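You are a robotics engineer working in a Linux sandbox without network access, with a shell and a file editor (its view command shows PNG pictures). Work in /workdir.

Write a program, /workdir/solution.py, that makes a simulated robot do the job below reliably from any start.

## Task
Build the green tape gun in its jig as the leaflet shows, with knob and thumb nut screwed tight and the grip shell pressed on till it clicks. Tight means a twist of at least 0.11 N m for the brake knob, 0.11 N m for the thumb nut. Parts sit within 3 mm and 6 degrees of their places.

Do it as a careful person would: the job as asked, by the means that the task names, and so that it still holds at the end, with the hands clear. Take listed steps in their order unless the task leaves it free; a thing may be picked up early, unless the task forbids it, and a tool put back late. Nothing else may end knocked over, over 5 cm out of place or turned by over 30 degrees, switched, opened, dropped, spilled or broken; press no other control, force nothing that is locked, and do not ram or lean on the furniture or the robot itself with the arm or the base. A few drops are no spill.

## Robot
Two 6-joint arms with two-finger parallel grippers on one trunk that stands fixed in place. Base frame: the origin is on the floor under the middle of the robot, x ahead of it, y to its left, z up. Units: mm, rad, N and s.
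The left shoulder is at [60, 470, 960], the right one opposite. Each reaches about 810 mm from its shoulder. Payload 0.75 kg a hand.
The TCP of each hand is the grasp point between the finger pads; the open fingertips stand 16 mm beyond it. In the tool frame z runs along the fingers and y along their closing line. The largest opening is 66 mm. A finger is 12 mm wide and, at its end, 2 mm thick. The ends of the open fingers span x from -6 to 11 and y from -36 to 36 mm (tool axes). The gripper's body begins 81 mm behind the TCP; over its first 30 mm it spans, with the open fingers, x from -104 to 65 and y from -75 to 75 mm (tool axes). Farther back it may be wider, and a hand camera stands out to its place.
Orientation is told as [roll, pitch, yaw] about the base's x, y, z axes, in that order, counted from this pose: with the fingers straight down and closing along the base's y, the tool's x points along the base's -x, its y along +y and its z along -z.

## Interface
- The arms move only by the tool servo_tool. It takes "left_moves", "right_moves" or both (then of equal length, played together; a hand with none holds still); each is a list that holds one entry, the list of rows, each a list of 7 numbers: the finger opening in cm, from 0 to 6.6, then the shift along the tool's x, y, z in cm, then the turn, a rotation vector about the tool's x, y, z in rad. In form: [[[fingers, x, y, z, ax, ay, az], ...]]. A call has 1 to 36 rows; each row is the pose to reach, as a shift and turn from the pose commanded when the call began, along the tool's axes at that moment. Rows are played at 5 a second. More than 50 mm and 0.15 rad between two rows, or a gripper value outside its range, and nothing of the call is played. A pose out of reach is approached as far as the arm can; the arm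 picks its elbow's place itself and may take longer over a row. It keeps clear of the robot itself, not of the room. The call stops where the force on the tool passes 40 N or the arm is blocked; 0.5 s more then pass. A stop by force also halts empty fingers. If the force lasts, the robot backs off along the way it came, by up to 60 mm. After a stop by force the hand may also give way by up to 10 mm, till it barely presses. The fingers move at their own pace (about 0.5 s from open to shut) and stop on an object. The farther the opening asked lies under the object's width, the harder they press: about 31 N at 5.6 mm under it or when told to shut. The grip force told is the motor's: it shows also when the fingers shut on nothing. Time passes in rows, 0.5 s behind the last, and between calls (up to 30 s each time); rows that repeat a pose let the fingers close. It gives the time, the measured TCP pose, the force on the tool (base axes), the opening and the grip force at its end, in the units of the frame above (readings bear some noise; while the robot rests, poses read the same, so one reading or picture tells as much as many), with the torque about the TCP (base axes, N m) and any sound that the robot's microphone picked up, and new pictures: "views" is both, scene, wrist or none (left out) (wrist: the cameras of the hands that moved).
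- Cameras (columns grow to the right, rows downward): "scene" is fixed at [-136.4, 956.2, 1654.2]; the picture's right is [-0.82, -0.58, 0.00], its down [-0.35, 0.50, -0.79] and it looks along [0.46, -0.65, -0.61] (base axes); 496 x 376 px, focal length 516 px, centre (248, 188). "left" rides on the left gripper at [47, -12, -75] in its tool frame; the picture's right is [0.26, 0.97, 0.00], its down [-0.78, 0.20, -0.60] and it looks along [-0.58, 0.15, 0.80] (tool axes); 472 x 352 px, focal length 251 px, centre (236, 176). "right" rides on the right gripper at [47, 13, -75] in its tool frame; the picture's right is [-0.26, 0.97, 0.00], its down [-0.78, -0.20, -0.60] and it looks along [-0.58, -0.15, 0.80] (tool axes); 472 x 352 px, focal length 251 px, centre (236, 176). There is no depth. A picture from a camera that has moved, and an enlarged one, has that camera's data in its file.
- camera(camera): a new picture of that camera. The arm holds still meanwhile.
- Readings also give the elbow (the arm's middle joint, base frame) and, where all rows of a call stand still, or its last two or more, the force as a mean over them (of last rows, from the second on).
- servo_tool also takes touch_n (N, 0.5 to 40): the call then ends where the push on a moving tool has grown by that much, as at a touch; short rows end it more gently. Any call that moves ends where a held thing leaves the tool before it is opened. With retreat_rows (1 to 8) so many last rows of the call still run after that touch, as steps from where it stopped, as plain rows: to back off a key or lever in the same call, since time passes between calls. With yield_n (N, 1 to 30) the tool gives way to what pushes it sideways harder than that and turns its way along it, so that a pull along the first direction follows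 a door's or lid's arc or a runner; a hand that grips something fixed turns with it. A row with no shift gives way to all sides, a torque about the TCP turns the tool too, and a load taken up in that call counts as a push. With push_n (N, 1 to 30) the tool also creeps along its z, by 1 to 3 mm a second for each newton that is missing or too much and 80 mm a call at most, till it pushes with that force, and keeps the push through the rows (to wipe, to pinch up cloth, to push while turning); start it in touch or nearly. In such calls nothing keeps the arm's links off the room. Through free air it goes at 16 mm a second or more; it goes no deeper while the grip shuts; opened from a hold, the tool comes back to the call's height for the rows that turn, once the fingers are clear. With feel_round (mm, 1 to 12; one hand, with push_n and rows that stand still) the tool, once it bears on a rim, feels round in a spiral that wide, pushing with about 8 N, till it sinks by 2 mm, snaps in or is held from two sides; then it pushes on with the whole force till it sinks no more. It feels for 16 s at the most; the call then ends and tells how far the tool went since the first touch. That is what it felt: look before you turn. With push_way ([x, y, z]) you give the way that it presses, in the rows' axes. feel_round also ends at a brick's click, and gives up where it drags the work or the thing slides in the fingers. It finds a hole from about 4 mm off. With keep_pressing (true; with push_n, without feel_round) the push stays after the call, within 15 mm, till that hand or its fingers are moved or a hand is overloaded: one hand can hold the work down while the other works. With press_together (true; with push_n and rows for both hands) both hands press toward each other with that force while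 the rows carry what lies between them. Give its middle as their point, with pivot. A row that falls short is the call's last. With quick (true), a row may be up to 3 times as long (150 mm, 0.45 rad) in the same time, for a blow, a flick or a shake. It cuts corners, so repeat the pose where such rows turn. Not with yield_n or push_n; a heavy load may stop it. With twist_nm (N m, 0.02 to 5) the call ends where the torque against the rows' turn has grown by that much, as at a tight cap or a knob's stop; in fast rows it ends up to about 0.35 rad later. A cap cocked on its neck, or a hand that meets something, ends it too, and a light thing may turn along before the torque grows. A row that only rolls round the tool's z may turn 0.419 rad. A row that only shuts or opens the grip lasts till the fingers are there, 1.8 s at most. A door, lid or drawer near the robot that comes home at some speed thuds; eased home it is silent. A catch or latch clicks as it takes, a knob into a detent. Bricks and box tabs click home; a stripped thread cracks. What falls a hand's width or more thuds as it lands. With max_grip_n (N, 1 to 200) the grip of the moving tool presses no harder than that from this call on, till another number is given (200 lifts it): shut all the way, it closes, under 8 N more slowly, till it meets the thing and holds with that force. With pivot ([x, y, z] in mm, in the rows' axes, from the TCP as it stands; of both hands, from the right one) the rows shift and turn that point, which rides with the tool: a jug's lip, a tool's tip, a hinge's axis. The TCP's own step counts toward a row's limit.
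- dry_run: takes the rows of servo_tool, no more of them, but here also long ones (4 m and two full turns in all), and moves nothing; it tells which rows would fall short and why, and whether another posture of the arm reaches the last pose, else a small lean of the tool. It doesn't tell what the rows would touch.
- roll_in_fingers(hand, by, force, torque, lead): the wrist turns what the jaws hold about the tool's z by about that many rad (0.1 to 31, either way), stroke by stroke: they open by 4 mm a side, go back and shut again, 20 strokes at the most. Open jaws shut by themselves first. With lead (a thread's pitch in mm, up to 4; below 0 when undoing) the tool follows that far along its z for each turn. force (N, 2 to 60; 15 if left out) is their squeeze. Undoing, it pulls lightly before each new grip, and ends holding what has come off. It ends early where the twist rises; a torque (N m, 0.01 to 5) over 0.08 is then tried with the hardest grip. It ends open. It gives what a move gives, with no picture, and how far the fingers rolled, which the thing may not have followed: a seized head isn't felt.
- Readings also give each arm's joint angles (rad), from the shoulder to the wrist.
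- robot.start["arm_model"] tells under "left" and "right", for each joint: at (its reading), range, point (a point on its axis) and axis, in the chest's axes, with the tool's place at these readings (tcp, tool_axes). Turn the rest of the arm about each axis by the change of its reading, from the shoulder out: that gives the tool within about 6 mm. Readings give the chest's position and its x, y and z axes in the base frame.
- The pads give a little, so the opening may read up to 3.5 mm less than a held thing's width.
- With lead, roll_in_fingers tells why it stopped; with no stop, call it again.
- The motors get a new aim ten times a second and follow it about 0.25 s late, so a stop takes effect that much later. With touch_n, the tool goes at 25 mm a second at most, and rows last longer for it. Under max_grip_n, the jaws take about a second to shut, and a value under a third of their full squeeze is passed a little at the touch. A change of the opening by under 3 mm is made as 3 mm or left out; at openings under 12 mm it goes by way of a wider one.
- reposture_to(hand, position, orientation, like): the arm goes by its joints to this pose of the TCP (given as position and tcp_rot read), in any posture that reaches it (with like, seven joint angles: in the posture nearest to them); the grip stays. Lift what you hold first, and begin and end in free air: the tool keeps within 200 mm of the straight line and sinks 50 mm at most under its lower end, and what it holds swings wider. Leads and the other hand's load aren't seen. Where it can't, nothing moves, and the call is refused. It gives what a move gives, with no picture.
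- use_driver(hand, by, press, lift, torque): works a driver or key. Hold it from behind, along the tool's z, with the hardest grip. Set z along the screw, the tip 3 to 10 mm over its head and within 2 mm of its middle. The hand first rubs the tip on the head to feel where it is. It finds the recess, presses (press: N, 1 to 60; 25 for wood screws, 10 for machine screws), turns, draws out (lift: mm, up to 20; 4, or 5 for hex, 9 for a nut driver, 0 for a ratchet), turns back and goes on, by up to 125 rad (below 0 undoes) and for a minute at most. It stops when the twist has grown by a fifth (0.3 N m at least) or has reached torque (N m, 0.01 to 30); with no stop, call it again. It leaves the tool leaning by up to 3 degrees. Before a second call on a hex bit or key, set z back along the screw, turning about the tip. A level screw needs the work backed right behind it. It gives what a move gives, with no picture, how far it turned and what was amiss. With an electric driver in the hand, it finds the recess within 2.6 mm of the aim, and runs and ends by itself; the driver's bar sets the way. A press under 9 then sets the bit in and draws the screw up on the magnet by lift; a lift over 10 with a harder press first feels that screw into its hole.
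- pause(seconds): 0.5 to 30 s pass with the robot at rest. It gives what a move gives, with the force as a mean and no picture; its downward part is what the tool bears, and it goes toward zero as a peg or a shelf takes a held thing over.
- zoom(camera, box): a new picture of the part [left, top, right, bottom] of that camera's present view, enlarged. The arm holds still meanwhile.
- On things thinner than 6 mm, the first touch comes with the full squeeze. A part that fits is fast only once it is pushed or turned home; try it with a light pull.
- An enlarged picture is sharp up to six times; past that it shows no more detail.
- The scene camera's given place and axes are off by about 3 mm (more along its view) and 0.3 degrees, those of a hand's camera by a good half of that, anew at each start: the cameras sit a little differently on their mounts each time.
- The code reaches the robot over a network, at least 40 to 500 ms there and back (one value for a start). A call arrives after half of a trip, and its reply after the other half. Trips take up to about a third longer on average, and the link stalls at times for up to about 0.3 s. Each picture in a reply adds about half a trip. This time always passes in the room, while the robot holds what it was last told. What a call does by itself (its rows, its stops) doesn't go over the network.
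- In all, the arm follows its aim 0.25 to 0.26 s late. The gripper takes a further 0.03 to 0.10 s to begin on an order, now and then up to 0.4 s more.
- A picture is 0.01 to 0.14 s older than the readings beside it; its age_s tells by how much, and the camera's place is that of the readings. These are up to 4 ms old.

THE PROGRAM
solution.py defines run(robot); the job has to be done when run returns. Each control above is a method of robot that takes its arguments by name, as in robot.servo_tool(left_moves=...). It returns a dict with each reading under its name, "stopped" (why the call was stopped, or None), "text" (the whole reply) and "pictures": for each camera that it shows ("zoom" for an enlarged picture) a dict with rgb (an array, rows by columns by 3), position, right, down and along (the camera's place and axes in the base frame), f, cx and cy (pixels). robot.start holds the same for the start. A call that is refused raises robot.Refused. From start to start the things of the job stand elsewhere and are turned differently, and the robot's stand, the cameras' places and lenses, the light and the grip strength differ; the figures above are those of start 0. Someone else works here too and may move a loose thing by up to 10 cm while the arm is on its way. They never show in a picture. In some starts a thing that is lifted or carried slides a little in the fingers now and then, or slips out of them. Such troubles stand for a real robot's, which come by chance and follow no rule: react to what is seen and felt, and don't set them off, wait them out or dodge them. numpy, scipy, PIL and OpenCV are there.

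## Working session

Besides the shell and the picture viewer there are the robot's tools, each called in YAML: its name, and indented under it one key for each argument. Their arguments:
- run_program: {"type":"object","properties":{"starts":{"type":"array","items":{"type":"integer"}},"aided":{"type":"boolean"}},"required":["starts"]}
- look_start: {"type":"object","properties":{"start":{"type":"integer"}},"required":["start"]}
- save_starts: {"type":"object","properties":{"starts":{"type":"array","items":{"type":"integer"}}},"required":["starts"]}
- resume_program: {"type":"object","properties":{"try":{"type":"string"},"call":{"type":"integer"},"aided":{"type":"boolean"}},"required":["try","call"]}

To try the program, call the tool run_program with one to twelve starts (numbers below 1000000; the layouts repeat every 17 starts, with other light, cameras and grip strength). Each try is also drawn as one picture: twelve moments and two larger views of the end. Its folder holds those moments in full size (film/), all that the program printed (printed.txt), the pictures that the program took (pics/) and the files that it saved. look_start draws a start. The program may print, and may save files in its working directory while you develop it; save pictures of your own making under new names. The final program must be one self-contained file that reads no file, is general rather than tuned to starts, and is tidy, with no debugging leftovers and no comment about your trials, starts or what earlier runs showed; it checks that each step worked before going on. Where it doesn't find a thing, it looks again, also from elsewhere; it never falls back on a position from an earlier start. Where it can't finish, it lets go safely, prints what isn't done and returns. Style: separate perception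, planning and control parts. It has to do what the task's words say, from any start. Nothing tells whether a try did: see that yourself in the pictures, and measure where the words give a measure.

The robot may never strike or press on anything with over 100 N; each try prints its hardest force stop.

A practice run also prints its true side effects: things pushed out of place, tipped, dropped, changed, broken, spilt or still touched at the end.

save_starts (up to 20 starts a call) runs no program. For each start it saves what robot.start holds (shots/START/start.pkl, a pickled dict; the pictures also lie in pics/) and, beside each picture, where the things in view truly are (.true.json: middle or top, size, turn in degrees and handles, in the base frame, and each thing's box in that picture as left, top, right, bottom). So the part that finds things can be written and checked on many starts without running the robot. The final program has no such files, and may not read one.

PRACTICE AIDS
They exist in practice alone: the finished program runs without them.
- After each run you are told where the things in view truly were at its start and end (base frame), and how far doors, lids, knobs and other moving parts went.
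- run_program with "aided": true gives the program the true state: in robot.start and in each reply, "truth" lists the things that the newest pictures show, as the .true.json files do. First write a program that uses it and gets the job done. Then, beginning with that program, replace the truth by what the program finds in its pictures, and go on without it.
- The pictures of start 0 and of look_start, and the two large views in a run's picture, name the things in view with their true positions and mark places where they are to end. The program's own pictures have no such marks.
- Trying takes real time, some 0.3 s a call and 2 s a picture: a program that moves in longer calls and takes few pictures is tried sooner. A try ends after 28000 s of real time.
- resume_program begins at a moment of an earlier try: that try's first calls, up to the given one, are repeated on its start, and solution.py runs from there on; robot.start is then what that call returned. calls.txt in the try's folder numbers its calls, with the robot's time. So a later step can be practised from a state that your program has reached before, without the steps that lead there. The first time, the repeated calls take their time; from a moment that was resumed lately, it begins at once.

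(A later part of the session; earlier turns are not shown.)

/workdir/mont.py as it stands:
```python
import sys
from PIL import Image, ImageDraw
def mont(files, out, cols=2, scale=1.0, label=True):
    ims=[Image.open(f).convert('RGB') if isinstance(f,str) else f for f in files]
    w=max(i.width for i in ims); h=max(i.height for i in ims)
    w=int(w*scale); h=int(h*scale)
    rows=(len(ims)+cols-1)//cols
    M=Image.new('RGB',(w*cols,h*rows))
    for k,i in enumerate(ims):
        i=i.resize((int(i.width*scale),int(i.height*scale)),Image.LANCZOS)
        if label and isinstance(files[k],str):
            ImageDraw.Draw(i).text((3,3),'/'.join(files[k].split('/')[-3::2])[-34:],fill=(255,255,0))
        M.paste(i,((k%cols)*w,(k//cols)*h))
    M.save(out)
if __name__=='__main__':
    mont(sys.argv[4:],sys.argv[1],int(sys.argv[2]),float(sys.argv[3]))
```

View /workdir/tmp/a.png

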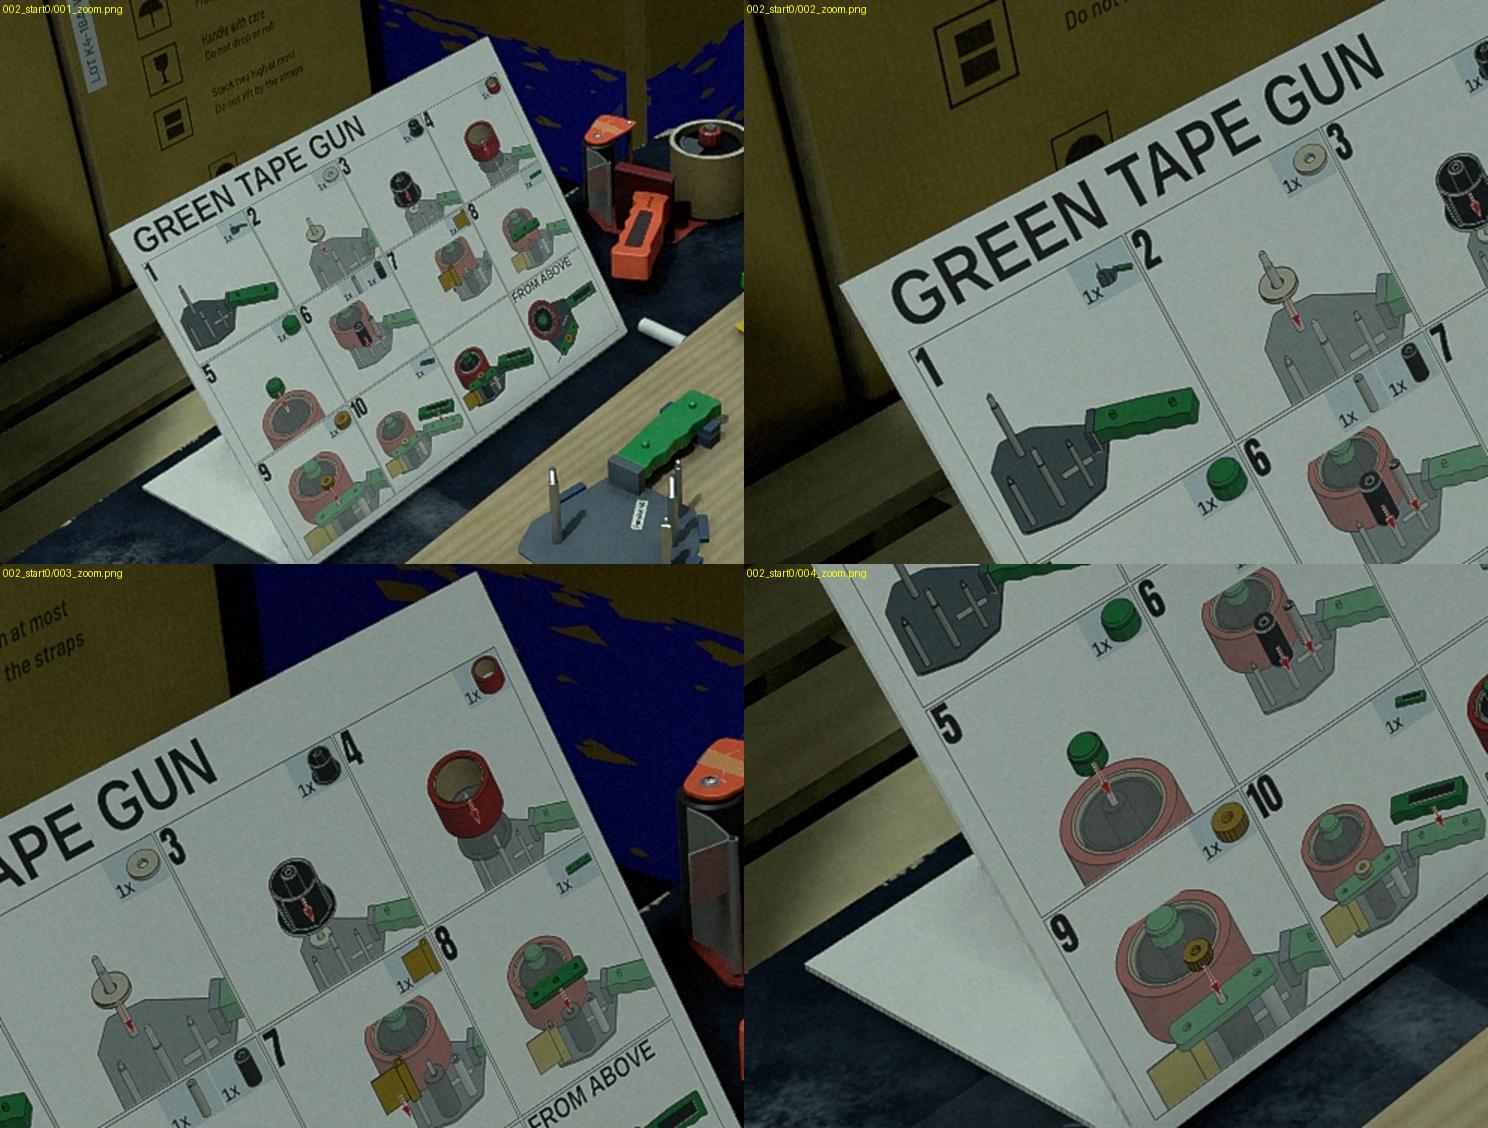

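View /workdir/tmp/b.png

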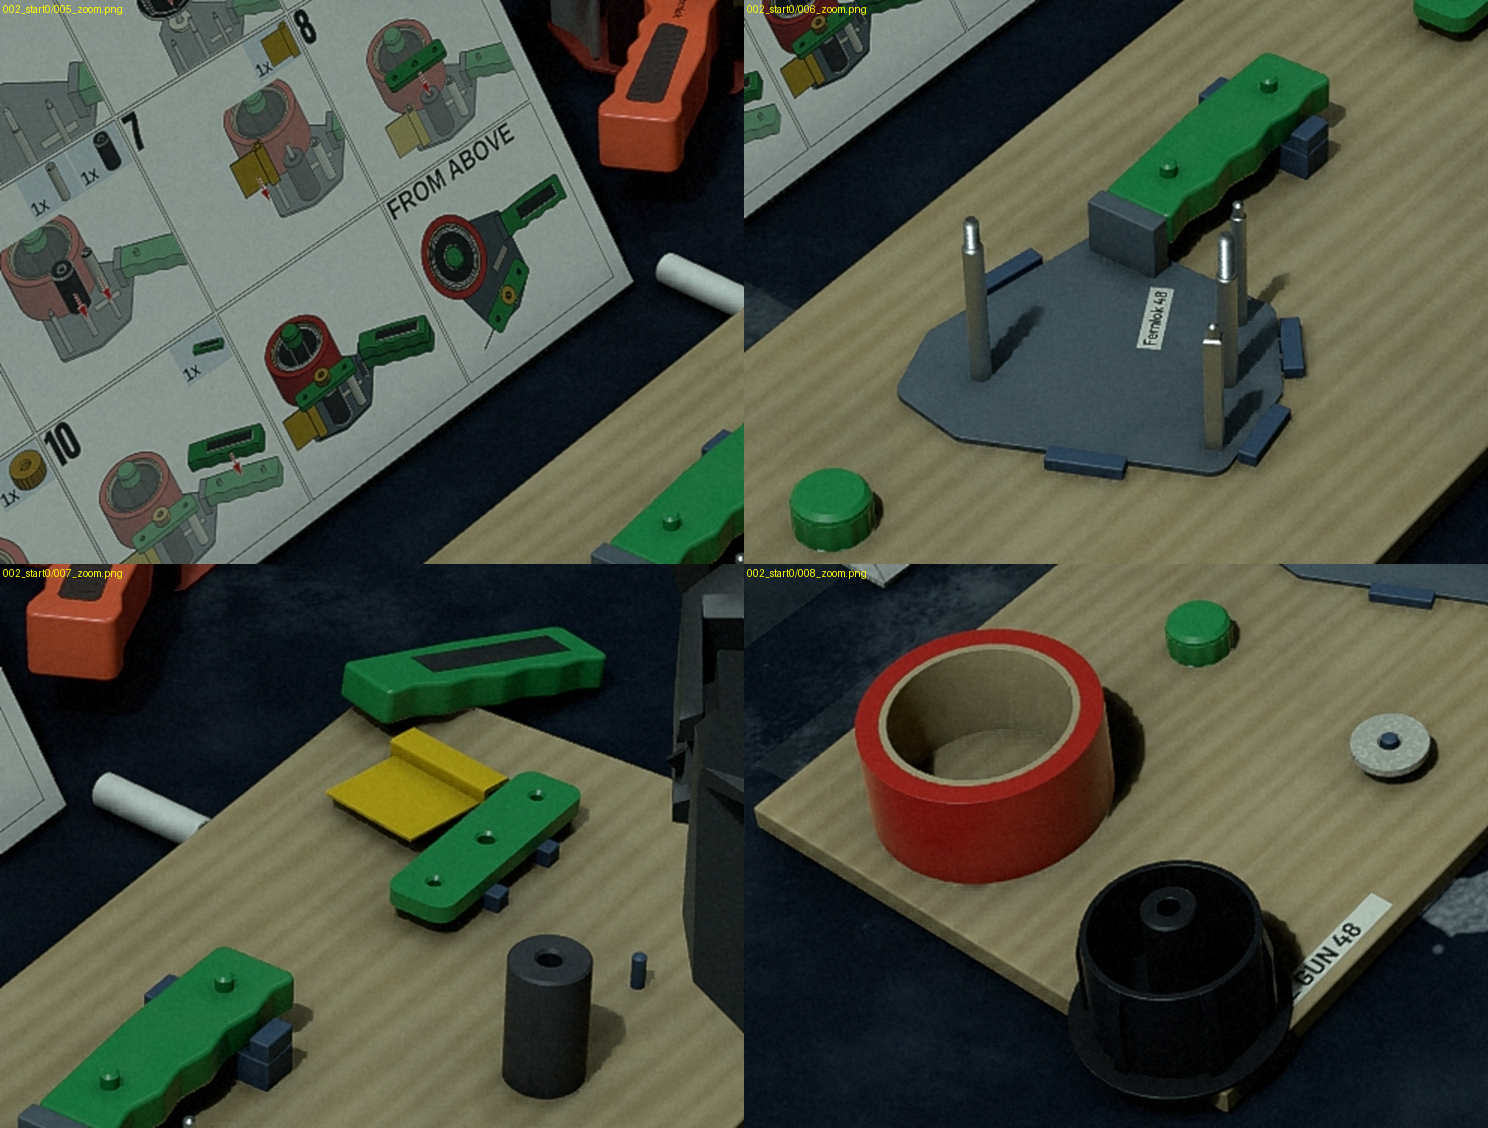

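```bash
cd /workdir; python3 - <<'EOF'
import pickle, json, glob
from PIL import Image
from mont import mont
ims=[]
T={}
for s in range(17):
    d=pickle.load(open(f'shots/{s}/start.pkl','rb'))
    ims.append(Image.fromarray(d['pictures']['scene']['rgb']))
    th={}
    for f in glob.glob(f'shots/{s}/pics/*.true.json'):
        for t in json.load(open(f))['things']: th[t['name']]=t
    T[s]=th
    print(s,'L',[int(x) for x in d['left_position']],'R',[int(x) for x in d['right_position']], 'cam',[int(x) for x in d['pictures']['scene']['position']], int(d['pictures']['scene']['f']), d['pictures']['left']['f'])
names=sorted({n for s in T for n in T[s]})
for n in names:
    print(n, [T[s][n]['size'] for s in T if n in T[s]][0])
    print('   '+'; '.join(f"{s}:"+(','.join(str(int(x)) for x in T[s][n]['centre'])+f" y{T[s][n].get('yaw')} t{T[s][n].get('tilt')}").replace('.0','') if n in T[s] else f'{s}:-' for s in T))
mont(ims[:9],'tmp/a.png',3,1.0); mont(ims[9:],'tmp/b.png',3,1.0)
print(d['arm_model'])
EOF
```

```text
0 L [265, 115, 1084] R [421, -762, 961] cam [-136, 956, 1654] 516 250.8
1 L [278, 79, 1058] R [319, -149, 1043] cam [246, -746, 1466] 428 250.8
2 L [372, 188, 1011] R [275, -84, 1054] cam [25, -950, 1668] 516 250.8
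3 L [322, 144, 1031] R [336, -107, 1041] cam [-294, -854, 2164] 516 250.8
4 L [329, 127, 1013] R [312, -164, 1098] cam [225, -755, 1428] 426 250.8
5 L [349, 230, 1081] R [361, -667, 964] cam [303, 731, 1520] 350 250.8
6 L [342, 82, 972] R [308, -173, 1091] cam [-62, -807, 1720] 516 250.8
7 L [336, 107, 972] R [344, -235, 1056] cam [137, 1020, 1530] 516 250.8
8 L [405, 331, 1024] R [342, -81, 1022] cam [80, -486, 1583] 456 250.8
9 L [270, 102, 1082] R [371, -189, 1018] cam [323, 686, 1376] 466 250.8
10 L [315, 160, 1080] R [372, -184, 1015] cam [132, 748, 1365] 516 250.8
11 L [324, 137, 1002] R [319, -151, 1043] cam [65, -1003, 1520] 516 250.8
12 L [389, 149, 972] R [327, -130, 1055] cam [282, 484, 1688] 405 250.8
13 L [275, 87, 1089] R [356, -216, 1062] cam [294, 692, 1514] 409 250.8
14 L [396, 202, 973] R [330, -122, 993] cam [264, -471, 1701] 411 250.8
15 L [326, 133, 1025] R [316, -156, 1086] cam [289, -619, 1539] 401 250.8
16 L [334, 113, 994] R [318, -153, 1068] cam [-19, -766, 1802] 516 250.8
brake knob [30.0, 30.0, 16.0]
   0:545,266,762 y-7 t0; 1:575,109,762 y-15 t0; 2:590,225,762 y-121 t0; 3:578,163,762 y23 t0; 4:675,-151,762 y-77 t0; 5:619,234,762 y17 t0; 6:638,133,762 y88 t0; 7:662,102,762 y157 t0; 8:510,278,762 y-90 t0; 9:527,113,762 y-90 t0; 10:607,225,762 y-172 t0; 11:546,161,762 y-120 t0; 12:631,139,762 y10 t0; 13:616,111,762 y1 t0; 14:661,213,762 y-138 t0; 15:610,128,762 y-14 t0; 16:676,101,762 y63 t0
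cheek plate [98.0, 28.0, 7.0]
   0:530,-155,765 y-91 t0; 1:580,-305,765 y-90 t0; 2:530,-255,765 y-90 t0; 3:530,-255,765 y-90 t0; 4:580,-305,765 y-90 t0; 5:530,-205,765 y-90 t0; 6:580,-305,765 y-90 t0; 7:580,-305,765 y-90 t0; 8:530,-155,765 y-90 t0; 9:580,-305,765 y-90 t0; 10:580,-205,765 y-90 t0; 11:580,-255,765 y-90 t0; 12:580,-305,765 y-90 t0; 13:581,-306,767 y-90 t3; 14:580,-205,765 y-90 t0; 15:580,-305,765 y-90 t0; 16:580,-305,765 y-90 t0
clear tape roll [116.0, 116.0, 72.0]
   0:-; 1:-; 2:-; 3:-; 4:-; 5:-; 6:-; 7:-; 8:723,481,776 y-96 t0; 9:-; 10:-; 11:-; 12:-; 13:-; 14:-; 15:-; 16:-
felt washer [34.0, 34.0, 4.0]
   0:430,275,765 y-90 t0; 1:480,125,765 y-90 t0; 2:430,175,765 y-90 t0; 3:430,175,765 y-90 t0; 4:480,125,765 y-90 t0; 5:430,225,765 y-90 t0; 6:480,125,765 y-90 t0; 7:480,125,765 y-90 t0; 8:430,275,765 y-90 t0; 9:480,125,765 y-90 t0; 10:480,225,765 y-90 t0; 11:480,175,765 y-90 t0; 12:480,125,765 y-90 t0; 13:480,125,765 y-90 t0; 14:480,225,765 y-90 t0; 15:480,125,765 y-90 t0; 16:480,125,765 y-90 t0
grip shell [112.0, 33.0, 15.0]
   0:603,-262,759 y-112 t12; 1:692,-360,759 y102 t25; 2:600,-255,761 y-90 t0; 3:614,-294,761 y-61 t0; 4:670,-336,761 y-34 t0; 5:646,-242,757 y-84 t26; 6:650,-305,761 y-90 t0; 7:635,-419,757 y-1 t90; 8:632,-229,761 y131 t0; 9:654,-398,761 y107 t0; 10:502,-313,755 y-1 t32; 11:674,-258,761 y-14 t0; 12:664,-384,761 y-177 t0; 13:666,-374,761 y-110 t0; 14:700,-288,755 y-102 t33; 15:667,-283,761 y-109 t0; 16:503,-408,760 y-127 t13
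guide roller [14.0, 14.0, 52.0]
   0:662,-123,747 y-94 t90; 1:557,-212,780 y-115 t0; 2:442,-192,780 y-17 t0; 3:445,-225,780 y-90 t0; 4:495,-275,780 y-90 t0; 5:519,-111,780 y-34 t0; 6:516,-240,780 y79 t0; 7:501,-260,780 y93 t0; 8:552,-80,780 y14 t0; 9:625,-232,780 y52 t0; 10:659,-129,780 y-20 t0; 11:653,-123,780 y-83 t0; 12:540,-273,780 y-180 t0; 13:582,-208,780 y-103 t0; 14:535,-166,780 y20 t0; 15:710,-186,761 y36 t66; 16:539,-202,780 y103 t0Traceback (most recent call last):
  File "<stdin>", line 16, in <module>
KeyError: 'size'
```

```bash
cd /workdir; python3 - <<'EOF'
import pickle, json, glob
from PIL import Image
from mont import mont
ims=[]
T={}
for s in range(17):
    d=pickle.load(open(f'shots/{s}/start.pkl','rb'))
    ims.append(Image.fromarray(d['pictures']['scene']['rgb']))
    th={}
    for f in glob.glob(f'shots/{s}/pics/*.true.json'):
        for t in json.load(open(f))['things']: th[t['name']]=t
    T[s]=th
names=sorted({n for s in T for n in T[s]})
for n in names:
    if n<='guide roller': continue
    print(n, [T[s][n].get('size') for s in T if n in T[s]][0])
    try: print('   '+'; '.join(f"{s}:"+(','.join(str(int(x)) for x in T[s][n]['centre'])+f" y{T[s][n].get('yaw')} t{T[s][n].get('tilt')}").replace('.0','') for s in T if n in T[s]))
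    except Exception as e: print([ (s,T[s][n]) for s in T if n in T[s]][:3])
mont(ims[:9],'tmp/a.png',3,1.0); mont(ims[9:],'tmp/b.png',3,1.0)
print(d['arm_model'])
EOF
```

```text
orange gun brake knob None
   5:737,-463,823 yNone tNone
red tape roll [102.0, 102.0, 48.0]
   0:557,386,778 y-114 t0; 1:692,273,774 y-171 t12; 2:587,321,778 y81 t0; 3:582,359,776 y92 t15; 4:648,323,774 y70 t12; 5:622,387,775 y175 t13; 6:602,311,776 y-77 t14; 7:608,283,778 y-109 t0; 8:548,427,778 y-137 t0; 9:624,182,778 y105 t0; 10:633,357,778 y143 t0; 11:628,317,778 y-114 t0; 12:603,311,776 y96 t14; 13:631,260,778 y-19 t0; 14:526,396,778 y-57 t0; 15:624,318,775 y-28 t13; 16:705,262,774 y41 t12
rubber roller [30.0, 30.0, 52.0]
   0:445,-60,780 y-90 t0; 1:492,-235,780 y-96 t0; 2:487,-164,780 y-117 t0; 3:547,-170,780 y154 t0; 4:526,-216,780 y28 t0; 5:631,-113,780 y163 t0; 6:600,-213,780 y35 t0; 7:495,-210,780 y-90 t0; 8:593,-64,780 y73 t0; 9:495,-210,780 y-90 t0; 10:551,-113,780 y-137 t0; 11:495,-160,780 y-90 t0; 12:653,-273,780 y-28 t0; 13:495,-210,780 y-90 t0; 14:495,-110,780 y-90 t0; 15:508,-225,780 y-107 t0; 16:678,-136,780 y99 t0
tape gun board [700.0, 260.0, 35.0]
   0:505,100,757 y-90 t0; 1:555,-50,757 y-90 t0; 2:505,0,757 y-90 t0; 3:505,0,757 y-90 t0; 4:555,-50,757 y-90 t0; 5:505,50,757 y-90 t0; 6:555,-50,757 y-90 t0; 7:555,-50,757 y-90 t0; 8:505,100,757 y-90 t0; 9:555,-50,757 y-90 t0; 10:555,50,757 y-90 t0; 11:555,0,757 y-90 t0; 12:555,-50,757 y-90 t0; 13:555,-50,757 y-90 t0; 14:555,50,757 y-90 t0; 15:555,-50,757 y-90 t0; 16:555,-50,757 y-90 t0
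tape gun frame [236.0, 138.0, 78.0]
   0:514,89,793 y-90 t0; 1:564,-61,793 y-90 t0; 2:514,-11,793 y-90 t0; 3:514,-11,793 y-90 t0; 4:564,-61,793 y-90 t0; 5:514,39,793 y-90 t0; 6:564,-61,793 y-90 t0; 7:564,-61,793 y-90 t0; 8:514,89,793 y-90 t0; 9:564,-61,793 y-90 t0; 10:564,39,793 y-90 t0; 11:564,-11,793 y-90 t0; 12:564,-61,793 y-90 t0; 13:564,-61,793 y-90 t0; 14:564,39,793 y-90 t0; 15:564,-61,793 y-90 t0; 16:564,-61,793 y-90 t0
tape hub [88.0, 88.0, 61.0]
   0:415,429,784 y94 t0; 1:379,100,770 y-76 t0; 2:337,214,778 y95 t11; 3:413,371,780 y37 t14; 4:480,227,784 y44 t0; 5:362,389,782 y-152 t17; 6:426,-38,784 y-90 t0; 7:377,90,777 y84 t9; 8:403,435,784 y-72 t0; 9:447,217,784 y151 t0; 10:495,325,784 y-90 t0; 11:450,270,784 y79 t0; 12:453,269,784 y127 t0; 13:447,314,782 y-28 t16; 14:408,96,781 y-155 t15; 15:457,223,784 y73 t0; 16:381,138,770 y125 t0
tape wiper [51.0, 14.0, 52.0]
   0:574,-175,762 y-103 t88; 1:528,-381,759 y-111 t90; 2:533,-386,745 y-5 t90; 3:479,-355,757 y-37 t110; 4:581,-407,756 y176 t61; 5:563,-313,765 y-24 t3; 6:547,-387,759 y180 t90; 7:533,-401,757 y77 t90; 8:454,-229,761 y-85 t90; 9:571,-414,753 y-102 t90; 10:681,-251,759 y87 t90; 11:578,-350,759 y152 t90; 12:505,-384,759 y-164 t90; 13:544,-306,763 y-128 t90; 14:577,-321,765 y11 t3; 15:490,-350,779 y0 t3; 16:602,-400,759 y32 t90
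thumb nut [24.0, 24.0, 12.0]
   1:393,-13,746 y-29 t180; 2:399,14,760 y11 t0; 3:388,37,760 y159 t0; 4:440,-15,760 y50 t0; 5:340,189,746 y-112 t0; 6:460,-336,760 y136 t0; 7:380,-163,746 y-114 t0; 8:384,157,760 y-69 t0; 9:440,58,760 y155 t0; 10:459,-234,760 y-3 t0; 11:397,-255,746 y164 t0; 12:410,154,752 y-91 t90; 13:442,-63,760 y-104 t0; 14:465,-297,760 y81 t0; 15:387,-30,746 y-1 t0; 16:380,-116,746 y-171 t0
{'left': {'at': [0.91577, 0.33423, 0.0, 1.33762, 0.0, 1.48597, 0.91159], 'range': [[-3.05433, 3.05433], [-1.81514, 1.22173], [0.0, 0.0], [0.03491, 3.10669], [-3.05433, 3.05433], [-1.8326, 2.19911], [-3.05433, 3.05433]], 'point': [[60.0, 470.0, -48.0], [60.0, 470.0, 0.0], [60.0, 470.0, 0.0], [154.2, 347.4, 263.9], [275.4, 189.6, 243.7], [336.0, 110.6, 233.6], [335.0, 112.0, 128.9]], 'axis': [[0.0, 0.0, -1.0], [0.7931, 0.6091, 0.0], [0.0, 0.0, 0.0], [0.7931, 0.6091, 0.0], [-0.606, 0.789, 0.1008], [0.7931, 0.6091, 0.0], [0.0099, -0.0128, 0.9999]], 'slides': [False, False, False, False, False, False, False], 'tcp': [334.1, 113.2, 33.9], 'tool_axes': [[-1.0, 0.0034, 0.0091], [0.0035, 0.9999, 0.0128], [-0.0091, 0.0128, -0.9999]]}, 'right': {'at': [0.88698, 0.18151, 0.0, 1.3097, 0.00052, 1.66609, 0.88366], 'range': [[-3.05433, 3.05433], [-1.81514, 1.22173], [0.0, 0.0], [0.03491, 3.10669], [-3.05433, 3.05433], [-1.8326, 2.19911], [-3.05433, 3.05433]], 'point': [[60.0, -470.0, -48.1], [60.0, -470.0, 0.0], [60.0, -470.0, 0.0], [131.2, -382.6, 284.3], [257.2, -228.1, 300.2], [320.2, -150.8, 308.2], [319.1, -152.1, 203.5]], 'axis': [[0.0, 0.0, 1.0], [-0.7751, 0.6318, 0.0], [0.0, 0.0, 0.0], [-0.7751, 0.6318, 0.0], [0.6298, 0.7727, 0.0796], [-0.7751, 0.6318, 0.0004], [-0.0103, -0.0119, -0.9999]], 'slides': [False, False, False, False, False, False, False], 'tcp': [318.2, -153.2, 108.5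], 'tool_axes': [[-1.0, -0.0025, 0.0095], [-0.0026, 0.9999, -0.0118], [-0.0095, -0.0119, -0.9999]]}}
```

View /workdir/tmp/a.png

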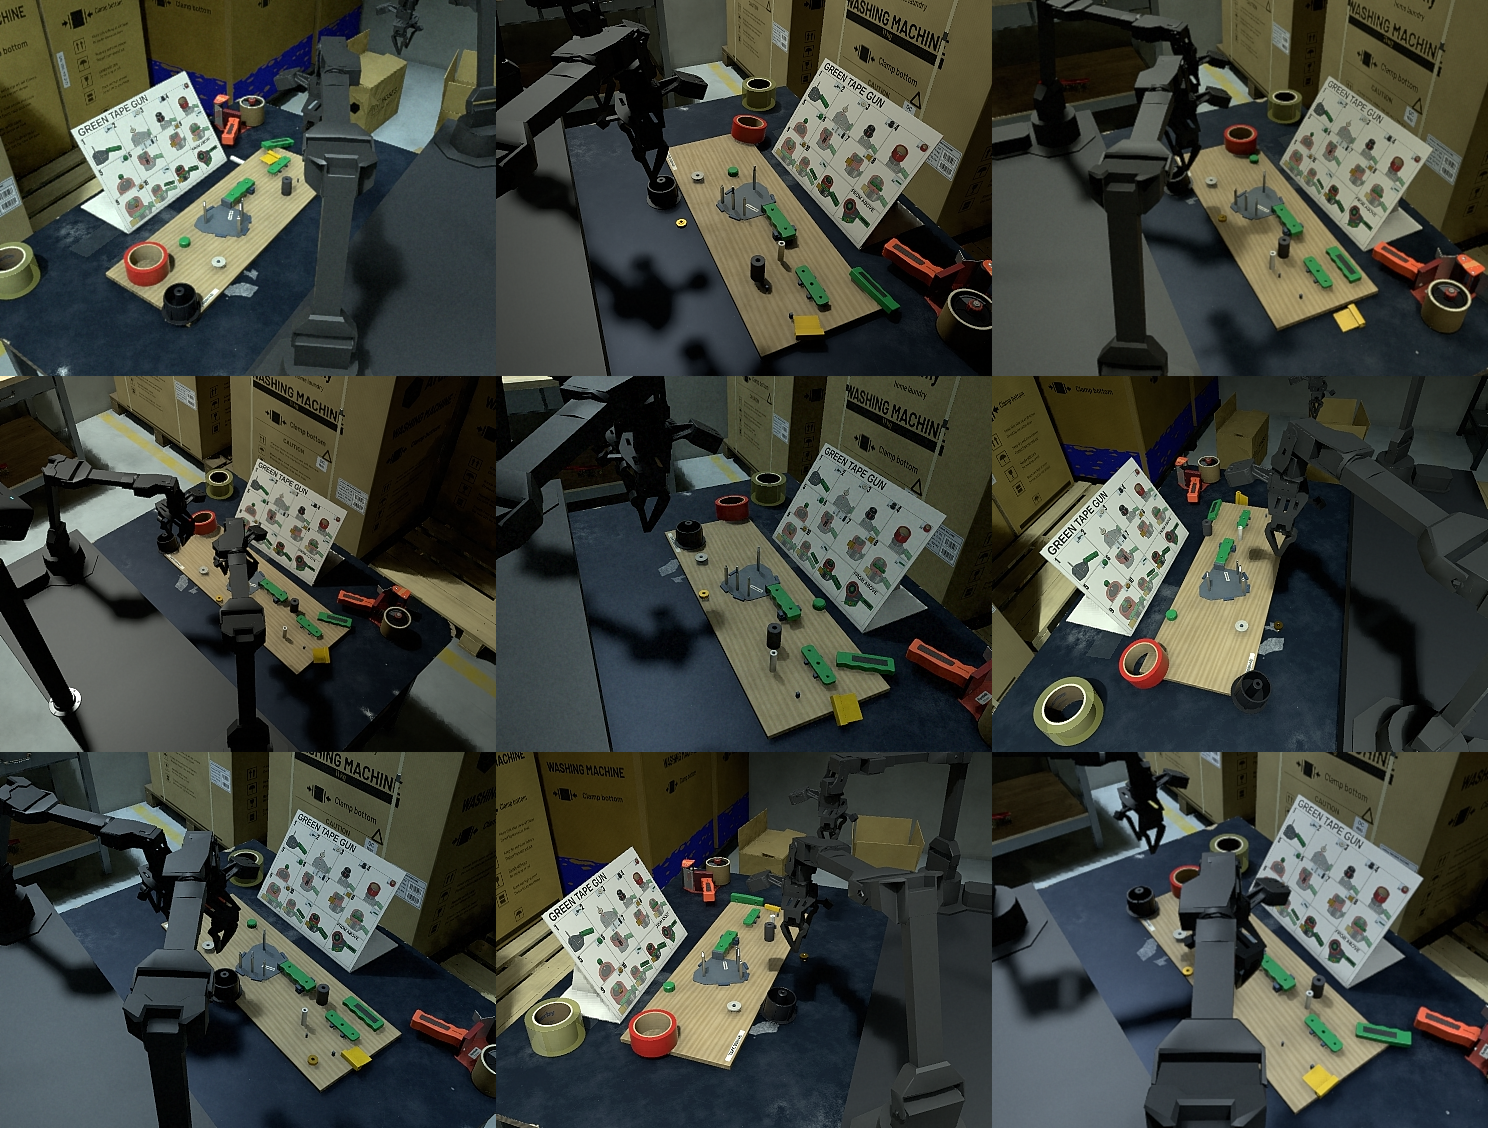

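View /workdir/tmp/b.png

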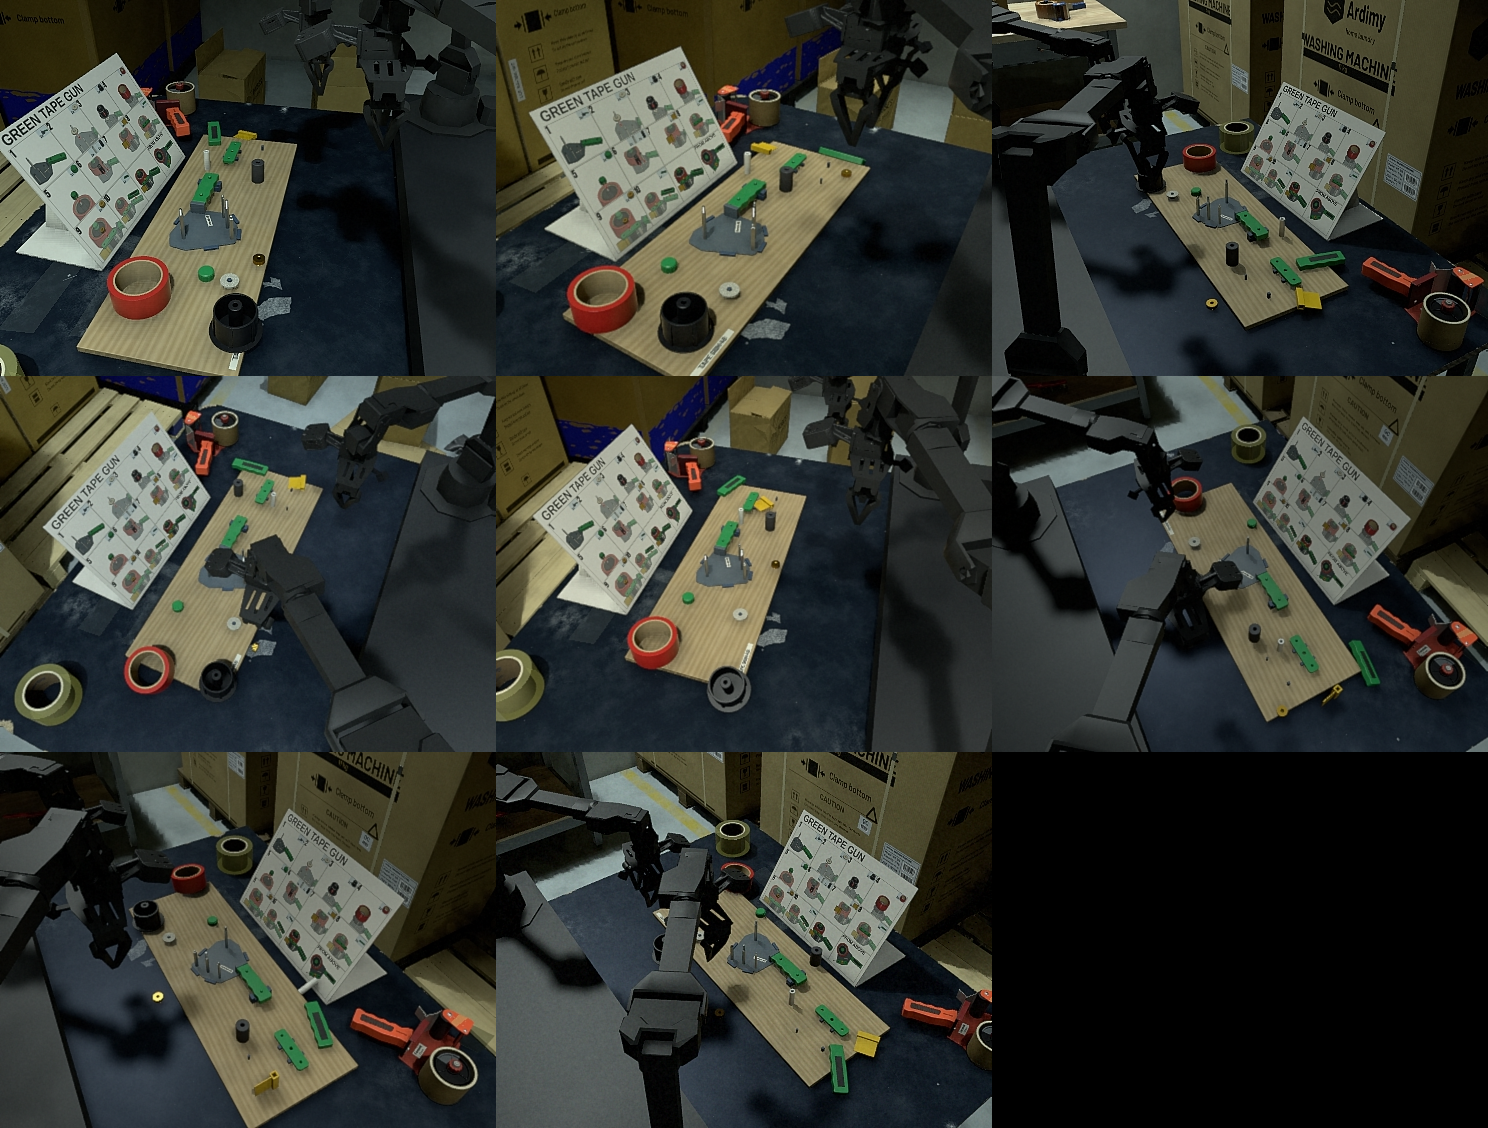

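```bash
cd /workdir
cat > solution.py <<'EOF'
import numpy as np, pickle, time, os, sys
from scipy.spatial.transform import Rotation as Rot
R0=np.diag([-1.,1,-1])
def pose(r,h):
    T=np.eye(4); T[:3,:3]=Rot.from_euler('xyz',r[h+'_tcp_rot']).as_matrix()@R0; T[:3,3]=r[h+'_position']; return T
LOG=[]
def run(robot):
    print(os.getcwd(), os.path.exists('/workdir/mont.py'), os.cpu_count(), sys.version)
    st={'r':robot.start}
    def call(name,**k):
        t=time.time(); r=getattr(robot,name)(**k); r['wall']=time.time()-t
        LOG.append((name,k,r))
        if 'left_position' in r: st['r']=r
        return r
    def rel(h,D,grip=6.6,step=35,extra=1,**k):
        t=D[:3,3]; w=Rot.from_matrix(D[:3,:3]).as_rotvec()
        n=int(max(1,np.ceil(np.linalg.norm(t)/step),np.ceil(np.linalg.norm(w)/0.13)))
        rows=[[grip,*(t*i/n/10),*(w*i/n)] for i in list(range(1,n+1))+[n]*extra]
        return call('servo_tool',**{h+'_moves':[[[float(x) for x in r] for r in rows]]},**k)
    def goto(h,T,n=1,**k):
        for i in range(n):
            r=rel(h,np.linalg.inv(pose(st['r'],h))@T,**k)
            E=pose(r,h)
            print('goto err',np.round(E[:3,3]-T[:3,3],1),np.round(np.degrees(Rot.from_matrix(E[:3,:3]@T[:3,:3].T).as_rotvec()),2),r['left_contact_force'],r['clock'],round(r['wall'],2),r['stopped'])
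        return r
    def mk(p,az,tilt):
        T=np.eye(4); T[:3,:3]=Rot.from_euler('ZY',[az,-tilt],degrees=True).as_matrix()@R0; T[:3,3]=p; return T
    r=goto('left',mk([500,170,900],-35,0),6)
    print(r['text'])
    r=call('camera',camera='left'); print(r['wall'],r.keys())
    r=call('zoom',camera='left',box=[118,88,354,264]); print(r['wall'])
    goto('left',mk([540,160,880],-35,35),6)
    r=call('camera',camera='left')
    for ax in range(3):
        for sgn in (1,-1):
            out=[]
            for i in range(10):
                P=pose(st['r'],'left'); d=np.zeros(3); d[ax]=sgn*1.0
                D=np.eye(4); D[:3,3]=P[:3,:3].T@d
                r=rel('left',D,extra=0)
                out.append(np.round(pose(r,'left')[:3,3]-P[:3,3],1).tolist())
            print(ax,sgn,out,r['left_contact_force'],r['wall'])
    for i in range(3):
        r=call('pause',seconds=2); print(r['left_position'],r['left_contact_force'],r['wall'])
    pickle.dump(LOG,open('log.pkl','wb'))
EOF
```

```text
(no output)
```

run_program:
  starts: [0]
  aided: true

```text
start 0: the program ran to its end; ended at 77 s after 78 calls; force stops 0; side effects: none; picture: runs/003_start0/film.png
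truly, at the start (base frame, mm): felt washer middle [430.0, 275.0, 765.0], turned -90.0 degrees; tape hub middle [415.0, 429.0, 784.0], turned 94.0 degrees; red tape roll middle [557.0, 386.0, 778.0], turned -114.0 degrees; rubber roller middle [445.0, -60.0, 780.0], turned -90.0 degrees; guide roller middle [662.0, -123.0, 747.0], turned -94.0 degrees; tape wiper middle [574.0, -175.0, 762.0], turned -103.0 degrees; cheek plate middle [530.0, -155.0, 765.0], turned -91.0 degrees; brake knob middle [545.0, 266.0, 762.0], turned -7.0 degrees; grip shell middle [603.0, -262.0, 759.0], turned -112.0 degrees; tape gun board middle [505.0, 100.0, 757.0], turned -90.0 degrees; tape gun frame middle [514.0, 89.0, 793.0], turned -90.0 degrees
truly, at the end (base frame, mm): felt washer middle [430.0, 275.0, 765.0], turned -90.0 degrees; tape hub middle [415.0, 429.0, 784.0], turned 94.0 degrees; red tape roll middle [557.0, 386.0, 778.0], turned -114.0 degrees; guide roller middle [662.0, -123.0, 747.0], turned -94.0 degrees; tape wiper middle [574.0, -175.0, 762.0], turned -103.0 degrees; brake knob middle [545.0, 266.0, 762.0], turned -7.0 degrees; grip shell middle [603.0, -262.0, 759.0], turned -112.0 degrees; tape gun frame middle [514.0, 89.0, 793.0], turned -90.0 degrees; tape gun board middle [505.0, 100.0, 757.0], turned -90.0 degrees; tape gun leaflet middle [793.0, 100.0, 873.0], turned -91.0 degrees
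, -0.003]
right_contact_force: [-0.8, 1.3, -0.2]
right_wrist_torque: [-0.09, -0.03, -0.02]
right_grip_width: 66.1
right_finger_force: 0.1
right_joint angles: [-0.681, 0.414, 0.0, 1.323, -0.002, 1.435, -0.677]
right_elbow: [195.8, -580.1, 1211.1]
left joints allow a turn about the tool's z of: [2.967, -2.967]
chest position: [-0.0, -0.1, 960.0]
chest axes: [[1.0, 0.0, 0.0], [0.0, 1.0, 0.0], [0.0, 0.0, 1.0]]
0.2987325191497803 dict_keys(['stopped', 'text', 'taken', 'truth', 'pictures', 'wall'])
0.2898886203765869
goto err [-2.7 -0.8 -6.3] [ 0.86  1.06 -0.11] [4.4, -2.3, -1.6] 10.4 0.48 None
goto err [ 0.8 -1.  -0.2] [-0.36 -0.11 -0.  ] [4.8, -3.4, -1.1] 11.4 0.27 None
goto err [0.1 1.  0.1] [-0.33 -0.06 -0.  ] [4.3, -2.8, -2.2] 12.5 0.31 None
goto err [-0.8  2.8 -0.8] [0.3  0.27 0.06] [1.2, -0.2, -2.2] 13.6 0.25 None
goto err [-0.8  2.4 -0.3] [0.23 0.32 0.16] [0.0, 0.2, -2.2] 14.7 0.24 None
goto err [ 1.6 -0.8  4. ] [-0.29 -0.58 -0.11] [1.5, -1.0, -2.5] 15.8 0.25 None
0 1 [[1.0, -0.4, 0.9], [0.1, -0.3, 0.5], [0.2, -0.3, 0.4], [1.1, -0.8, 1.9], [1.4, -0.8, 2.2], [0.3, 0.1, 0.3], [1.4, -0.2, 1.5], [1.5, 0.1, 1.4], [0.1, 0.0, 0.1], [1.8, 0.1, 0.6]] [-4.0, 2.0, 0.4] 0.19942641258239746
0 -1 [[0.3, -0.2, -0.8], [0.0, 0.1, 0.0], [0.0, 0.0, -0.1], [-0.3, 0.4, -0.9], [-0.7, 0.5, -1.0], [-1.6, 0.5, -2.5], [-1.6, -0.1, -1.3], [-1.0, 0.1, -1.1], [-1.2, 0.2, -1.4], [-0.5, -0.5, -0.2]] [5.1, -3.0, 0.0] 0.27356457710266113
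1 1 [[-0.8, 0.6, -0.8], [-0.6, 0.3, -1.3], [-0.3, -0.1, -0.1], [-0.1, -0.1, 0.1], [0.2, 1.1, -0.2], [-1.4, 1.4, 0.1], [0.0, 1.0, -0.7], [0.0, 1.3, -0.7], [0.2, 1.5, 0.1], [0.5, 0.5, 0.3]] [3.5, -3.5, -1.2] 0.21703362464904785
1 -1 [[0.1, -0.1, 0.2], [0.0, 0.1, 0.1], [0.1, 0.2, 0.1], [-0.1, 0.4, 0.1], [-0.4, -0.6, 0.1], [-0.3, -1.3, 0.5], [0.1, -0.2, 0.3], [0.2, -1.5, 1.6], [0.2, -0.4, 0.5], [0.1, -0.4, 0.5]] [-1.0, 0.6, -1.8] 0.18930506706237793
2 1 [[0.0, -1.1, 1.1], [0.0, -0.6, 0.7], [-0.3, 0.1, 0.0], [0.3, -0.9, 0.9], [-0.3, 0.1, -0.2], [-0.1, 0.0, 0.2], [-0.2, 0.3, -0.1], [-0.2, 0.0, 0.1], [-0.3, 0.2, 0.0], [-0.1, -0.1, 0.6]] [0.0, 0.3, -2.7] 0.23702454566955566
2 -1 [[0.2, -0.1, 0.5], [0.2, -0.2, 0.4], [0.4, -0.1, 0.5], [0.6, -0.4, 0.5], [0.2, -0.2, 0.3], [0.5, -0.2, 1.0], [0.4, -0.3, 0.4], [0.1, 0.0, 0.1], [0.2, -0.2, 0.2], [0.4, -0.2, 0.1]] [2.9, -0.9, 0.1] 0.20119881629943848
[543.4, 157.6, 892.2] [0.9, -0.5, 1.3] 0.4523804187774658
[543.4, 157.4, 891.8] [0.1, 0.9, 0.3] 0.5057642459869385
[543.2, 157.4, 891.6] [1.0, 0.6, 0.6] 0.4640176296234131
```

```bash
cd /workdir; d=$(ls -d runs/* | tail -1); ls $d; cat $d/printed.txt
```

```text
calls.txt
film
film.png
log.pkl
pics
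printed.txt
solution.py
/workdir/runs/003_start0 True 2 3.13.15 (main, Aug  5 2026, 12:25:43) [GCC 15.3.0]
goto err [-1.4  0.8 -1. ] [0.04 0.46 0.34] [-3.9, 3.9, -1.8] 2.6 0.66 None
goto err [ 0.1 -0.1  0.3] [-0.19  0.13 -0.12] [-5.9, 3.8, -0.1] 3.7 0.26 None
goto err [ 1.  -0.9  0.1] [-0.25  0.04 -0.12] [-4.9, 3.9, -1.0] 4.8 0.26 None
goto err [ 1.1 -0.8 -0.6] [ 0.07 -0.4  -0.06] [3.1, -1.1, 1.0] 5.8 0.26 None
goto err [ 0.2 -0.9 -1.6] [ 0.03 -0.16 -0.01] [2.8, -2.2, 0.7] 6.9 0.34 None
goto err [-1.5 -0.4 -2.9] [ 0.07  0.3  -0.12] [2.9, -2.4, 0.6] 8.0 0.26 None
clock: 8.0
left_position: [498.5, 169.6, 897.1]
left_tcp_rot: [-0.002, 0.005, -0.613]
left_contact_force: [2.9, -2.4, 0.6]
left_wrist_torque: [-0.04, -0.12, -0.01]
left_grip_width: 66.1
left_finger_force: 0.0
left_joint angles: [0.6, 0.695, 0.0, 1.061, 0.002, 1.391, -0.012]
left_elbow: [256.1, 336.1, 1151.9]
right_position: [421.8, -762.7, 962.1]
right_tcp_rot: [0.016, 0.023, -0.003]
right_contact_force: [-0.8, 1.3, -0.2]
right_wrist_torque: [-0.09, -0.03, -0.02]
right_grip_width: 66.1
right_finger_force: 0.1
right_joint angles: [-0.681, 0.414, 0.0, 1.323, -0.002, 1.435, -0.677]
right_elbow: [195.8, -580.1, 1211.1]
left joints allow a turn about the tool's z of: [2.967, -2.967]
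chest position: [-0.0, -0.1, 960.0]
chest axes: [[1.0, 0.0, 0.0], [0.0, 1.0, 0.0], [0.0, 0.0, 1.0]]
0.2987325191497803 dict_keys(['stopped', 'text', 'taken', 'truth', 'pictures', 'wall'])
0.2898886203765869
goto err [-2.7 -0.8 -6.3] [ 0.86  1.06 -0.11] [4.4, -2.3, -1.6] 10.4 0.48 None
goto err [ 0.8 -1.  -0.2] [-0.36 -0.11 -0.  ] [4.8, -3.4, -1.1] 11.4 0.27 None
goto err [0.1 1.  0.1] [-0.33 -0.06 -0.  ] [4.3, -2.8, -2.2] 12.5 0.31 None
goto err [-0.8  2.8 -0.8] [0.3  0.27 0.06] [1.2, -0.2, -2.2] 13.6 0.25 None
goto err [-0.8  2.4 -0.3] [0.23 0.32 0.16] [0.0, 0.2, -2.2] 14.7 0.24 None
goto err [ 1.6 -0.8  4. ] [-0.29 -0.58 -0.11] [1.5, -1.0, -2.5] 15.8 0.25 None
0 1 [[1.0, -0.4, 0.9], [0.1, -0.3, 0.5], [0.2, -0.3, 0.4], [1.1, -0.8, 1.9], [1.4, -0.8, 2.2], [0.3, 0.1, 0.3], [1.4, -0.2, 1.5], [1.5, 0.1, 1.4], [0.1, 0.0, 0.1], [1.8, 0.1, 0.6]] [-4.0, 2.0, 0.4] 0.19942641258239746
0 -1 [[0.3, -0.2, -0.8], [0.0, 0.1, 0.0], [0.0, 0.0, -0.1], [-0.3, 0.4, -0.9], [-0.7, 0.5, -1.0], [-1.6, 0.5, -2.5], [-1.6, -0.1, -1.3], [-1.0, 0.1, -1.1], [-1.2, 0.2, -1.4], [-0.5, -0.5, -0.2]] [5.1, -3.0, 0.0] 0.27356457710266113
1 1 [[-0.8, 0.6, -0.8], [-0.6, 0.3, -1.3], [-0.3, -0.1, -0.1], [-0.1, -0.1, 0.1], [0.2, 1.1, -0.2], [-1.4, 1.4, 0.1], [0.0, 1.0, -0.7], [0.0, 1.3, -0.7], [0.2, 1.5, 0.1], [0.5, 0.5, 0.3]] [3.5, -3.5, -1.2] 0.21703362464904785
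1 -1 [[0.1, -0.1, 0.2], [0.0, 0.1, 0.1], [0.1, 0.2, 0.1], [-0.1, 0.4, 0.1], [-0.4, -0.6, 0.1], [-0.3, -1.3, 0.5], [0.1, -0.2, 0.3], [0.2, -1.5, 1.6], [0.2, -0.4, 0.5], [0.1, -0.4, 0.5]] [-1.0, 0.6, -1.8] 0.18930506706237793
2 1 [[0.0, -1.1, 1.1], [0.0, -0.6, 0.7], [-0.3, 0.1, 0.0], [0.3, -0.9, 0.9], [-0.3, 0.1, -0.2], [-0.1, 0.0, 0.2], [-0.2, 0.3, -0.1], [-0.2, 0.0, 0.1], [-0.3, 0.2, 0.0], [-0.1, -0.1, 0.6]] [0.0, 0.3, -2.7] 0.23702454566955566
2 -1 [[0.2, -0.1, 0.5], [0.2, -0.2, 0.4], [0.4, -0.1, 0.5], [0.6, -0.4, 0.5], [0.2, -0.2, 0.3], [0.5, -0.2, 1.0], [0.4, -0.3, 0.4], [0.1, 0.0, 0.1], [0.2, -0.2, 0.2], [0.4, -0.2, 0.1]] [2.9, -0.9, 0.1] 0.20119881629943848
[543.4, 157.6, 892.2] [0.9, -0.5, 1.3] 0.4523804187774658
[543.4, 157.4, 891.8] [0.1, 0.9, 0.3] 0.5057642459869385
[543.2, 157.4, 891.6] [1.0, 0.6, 0.6] 0.4640176296234131
```

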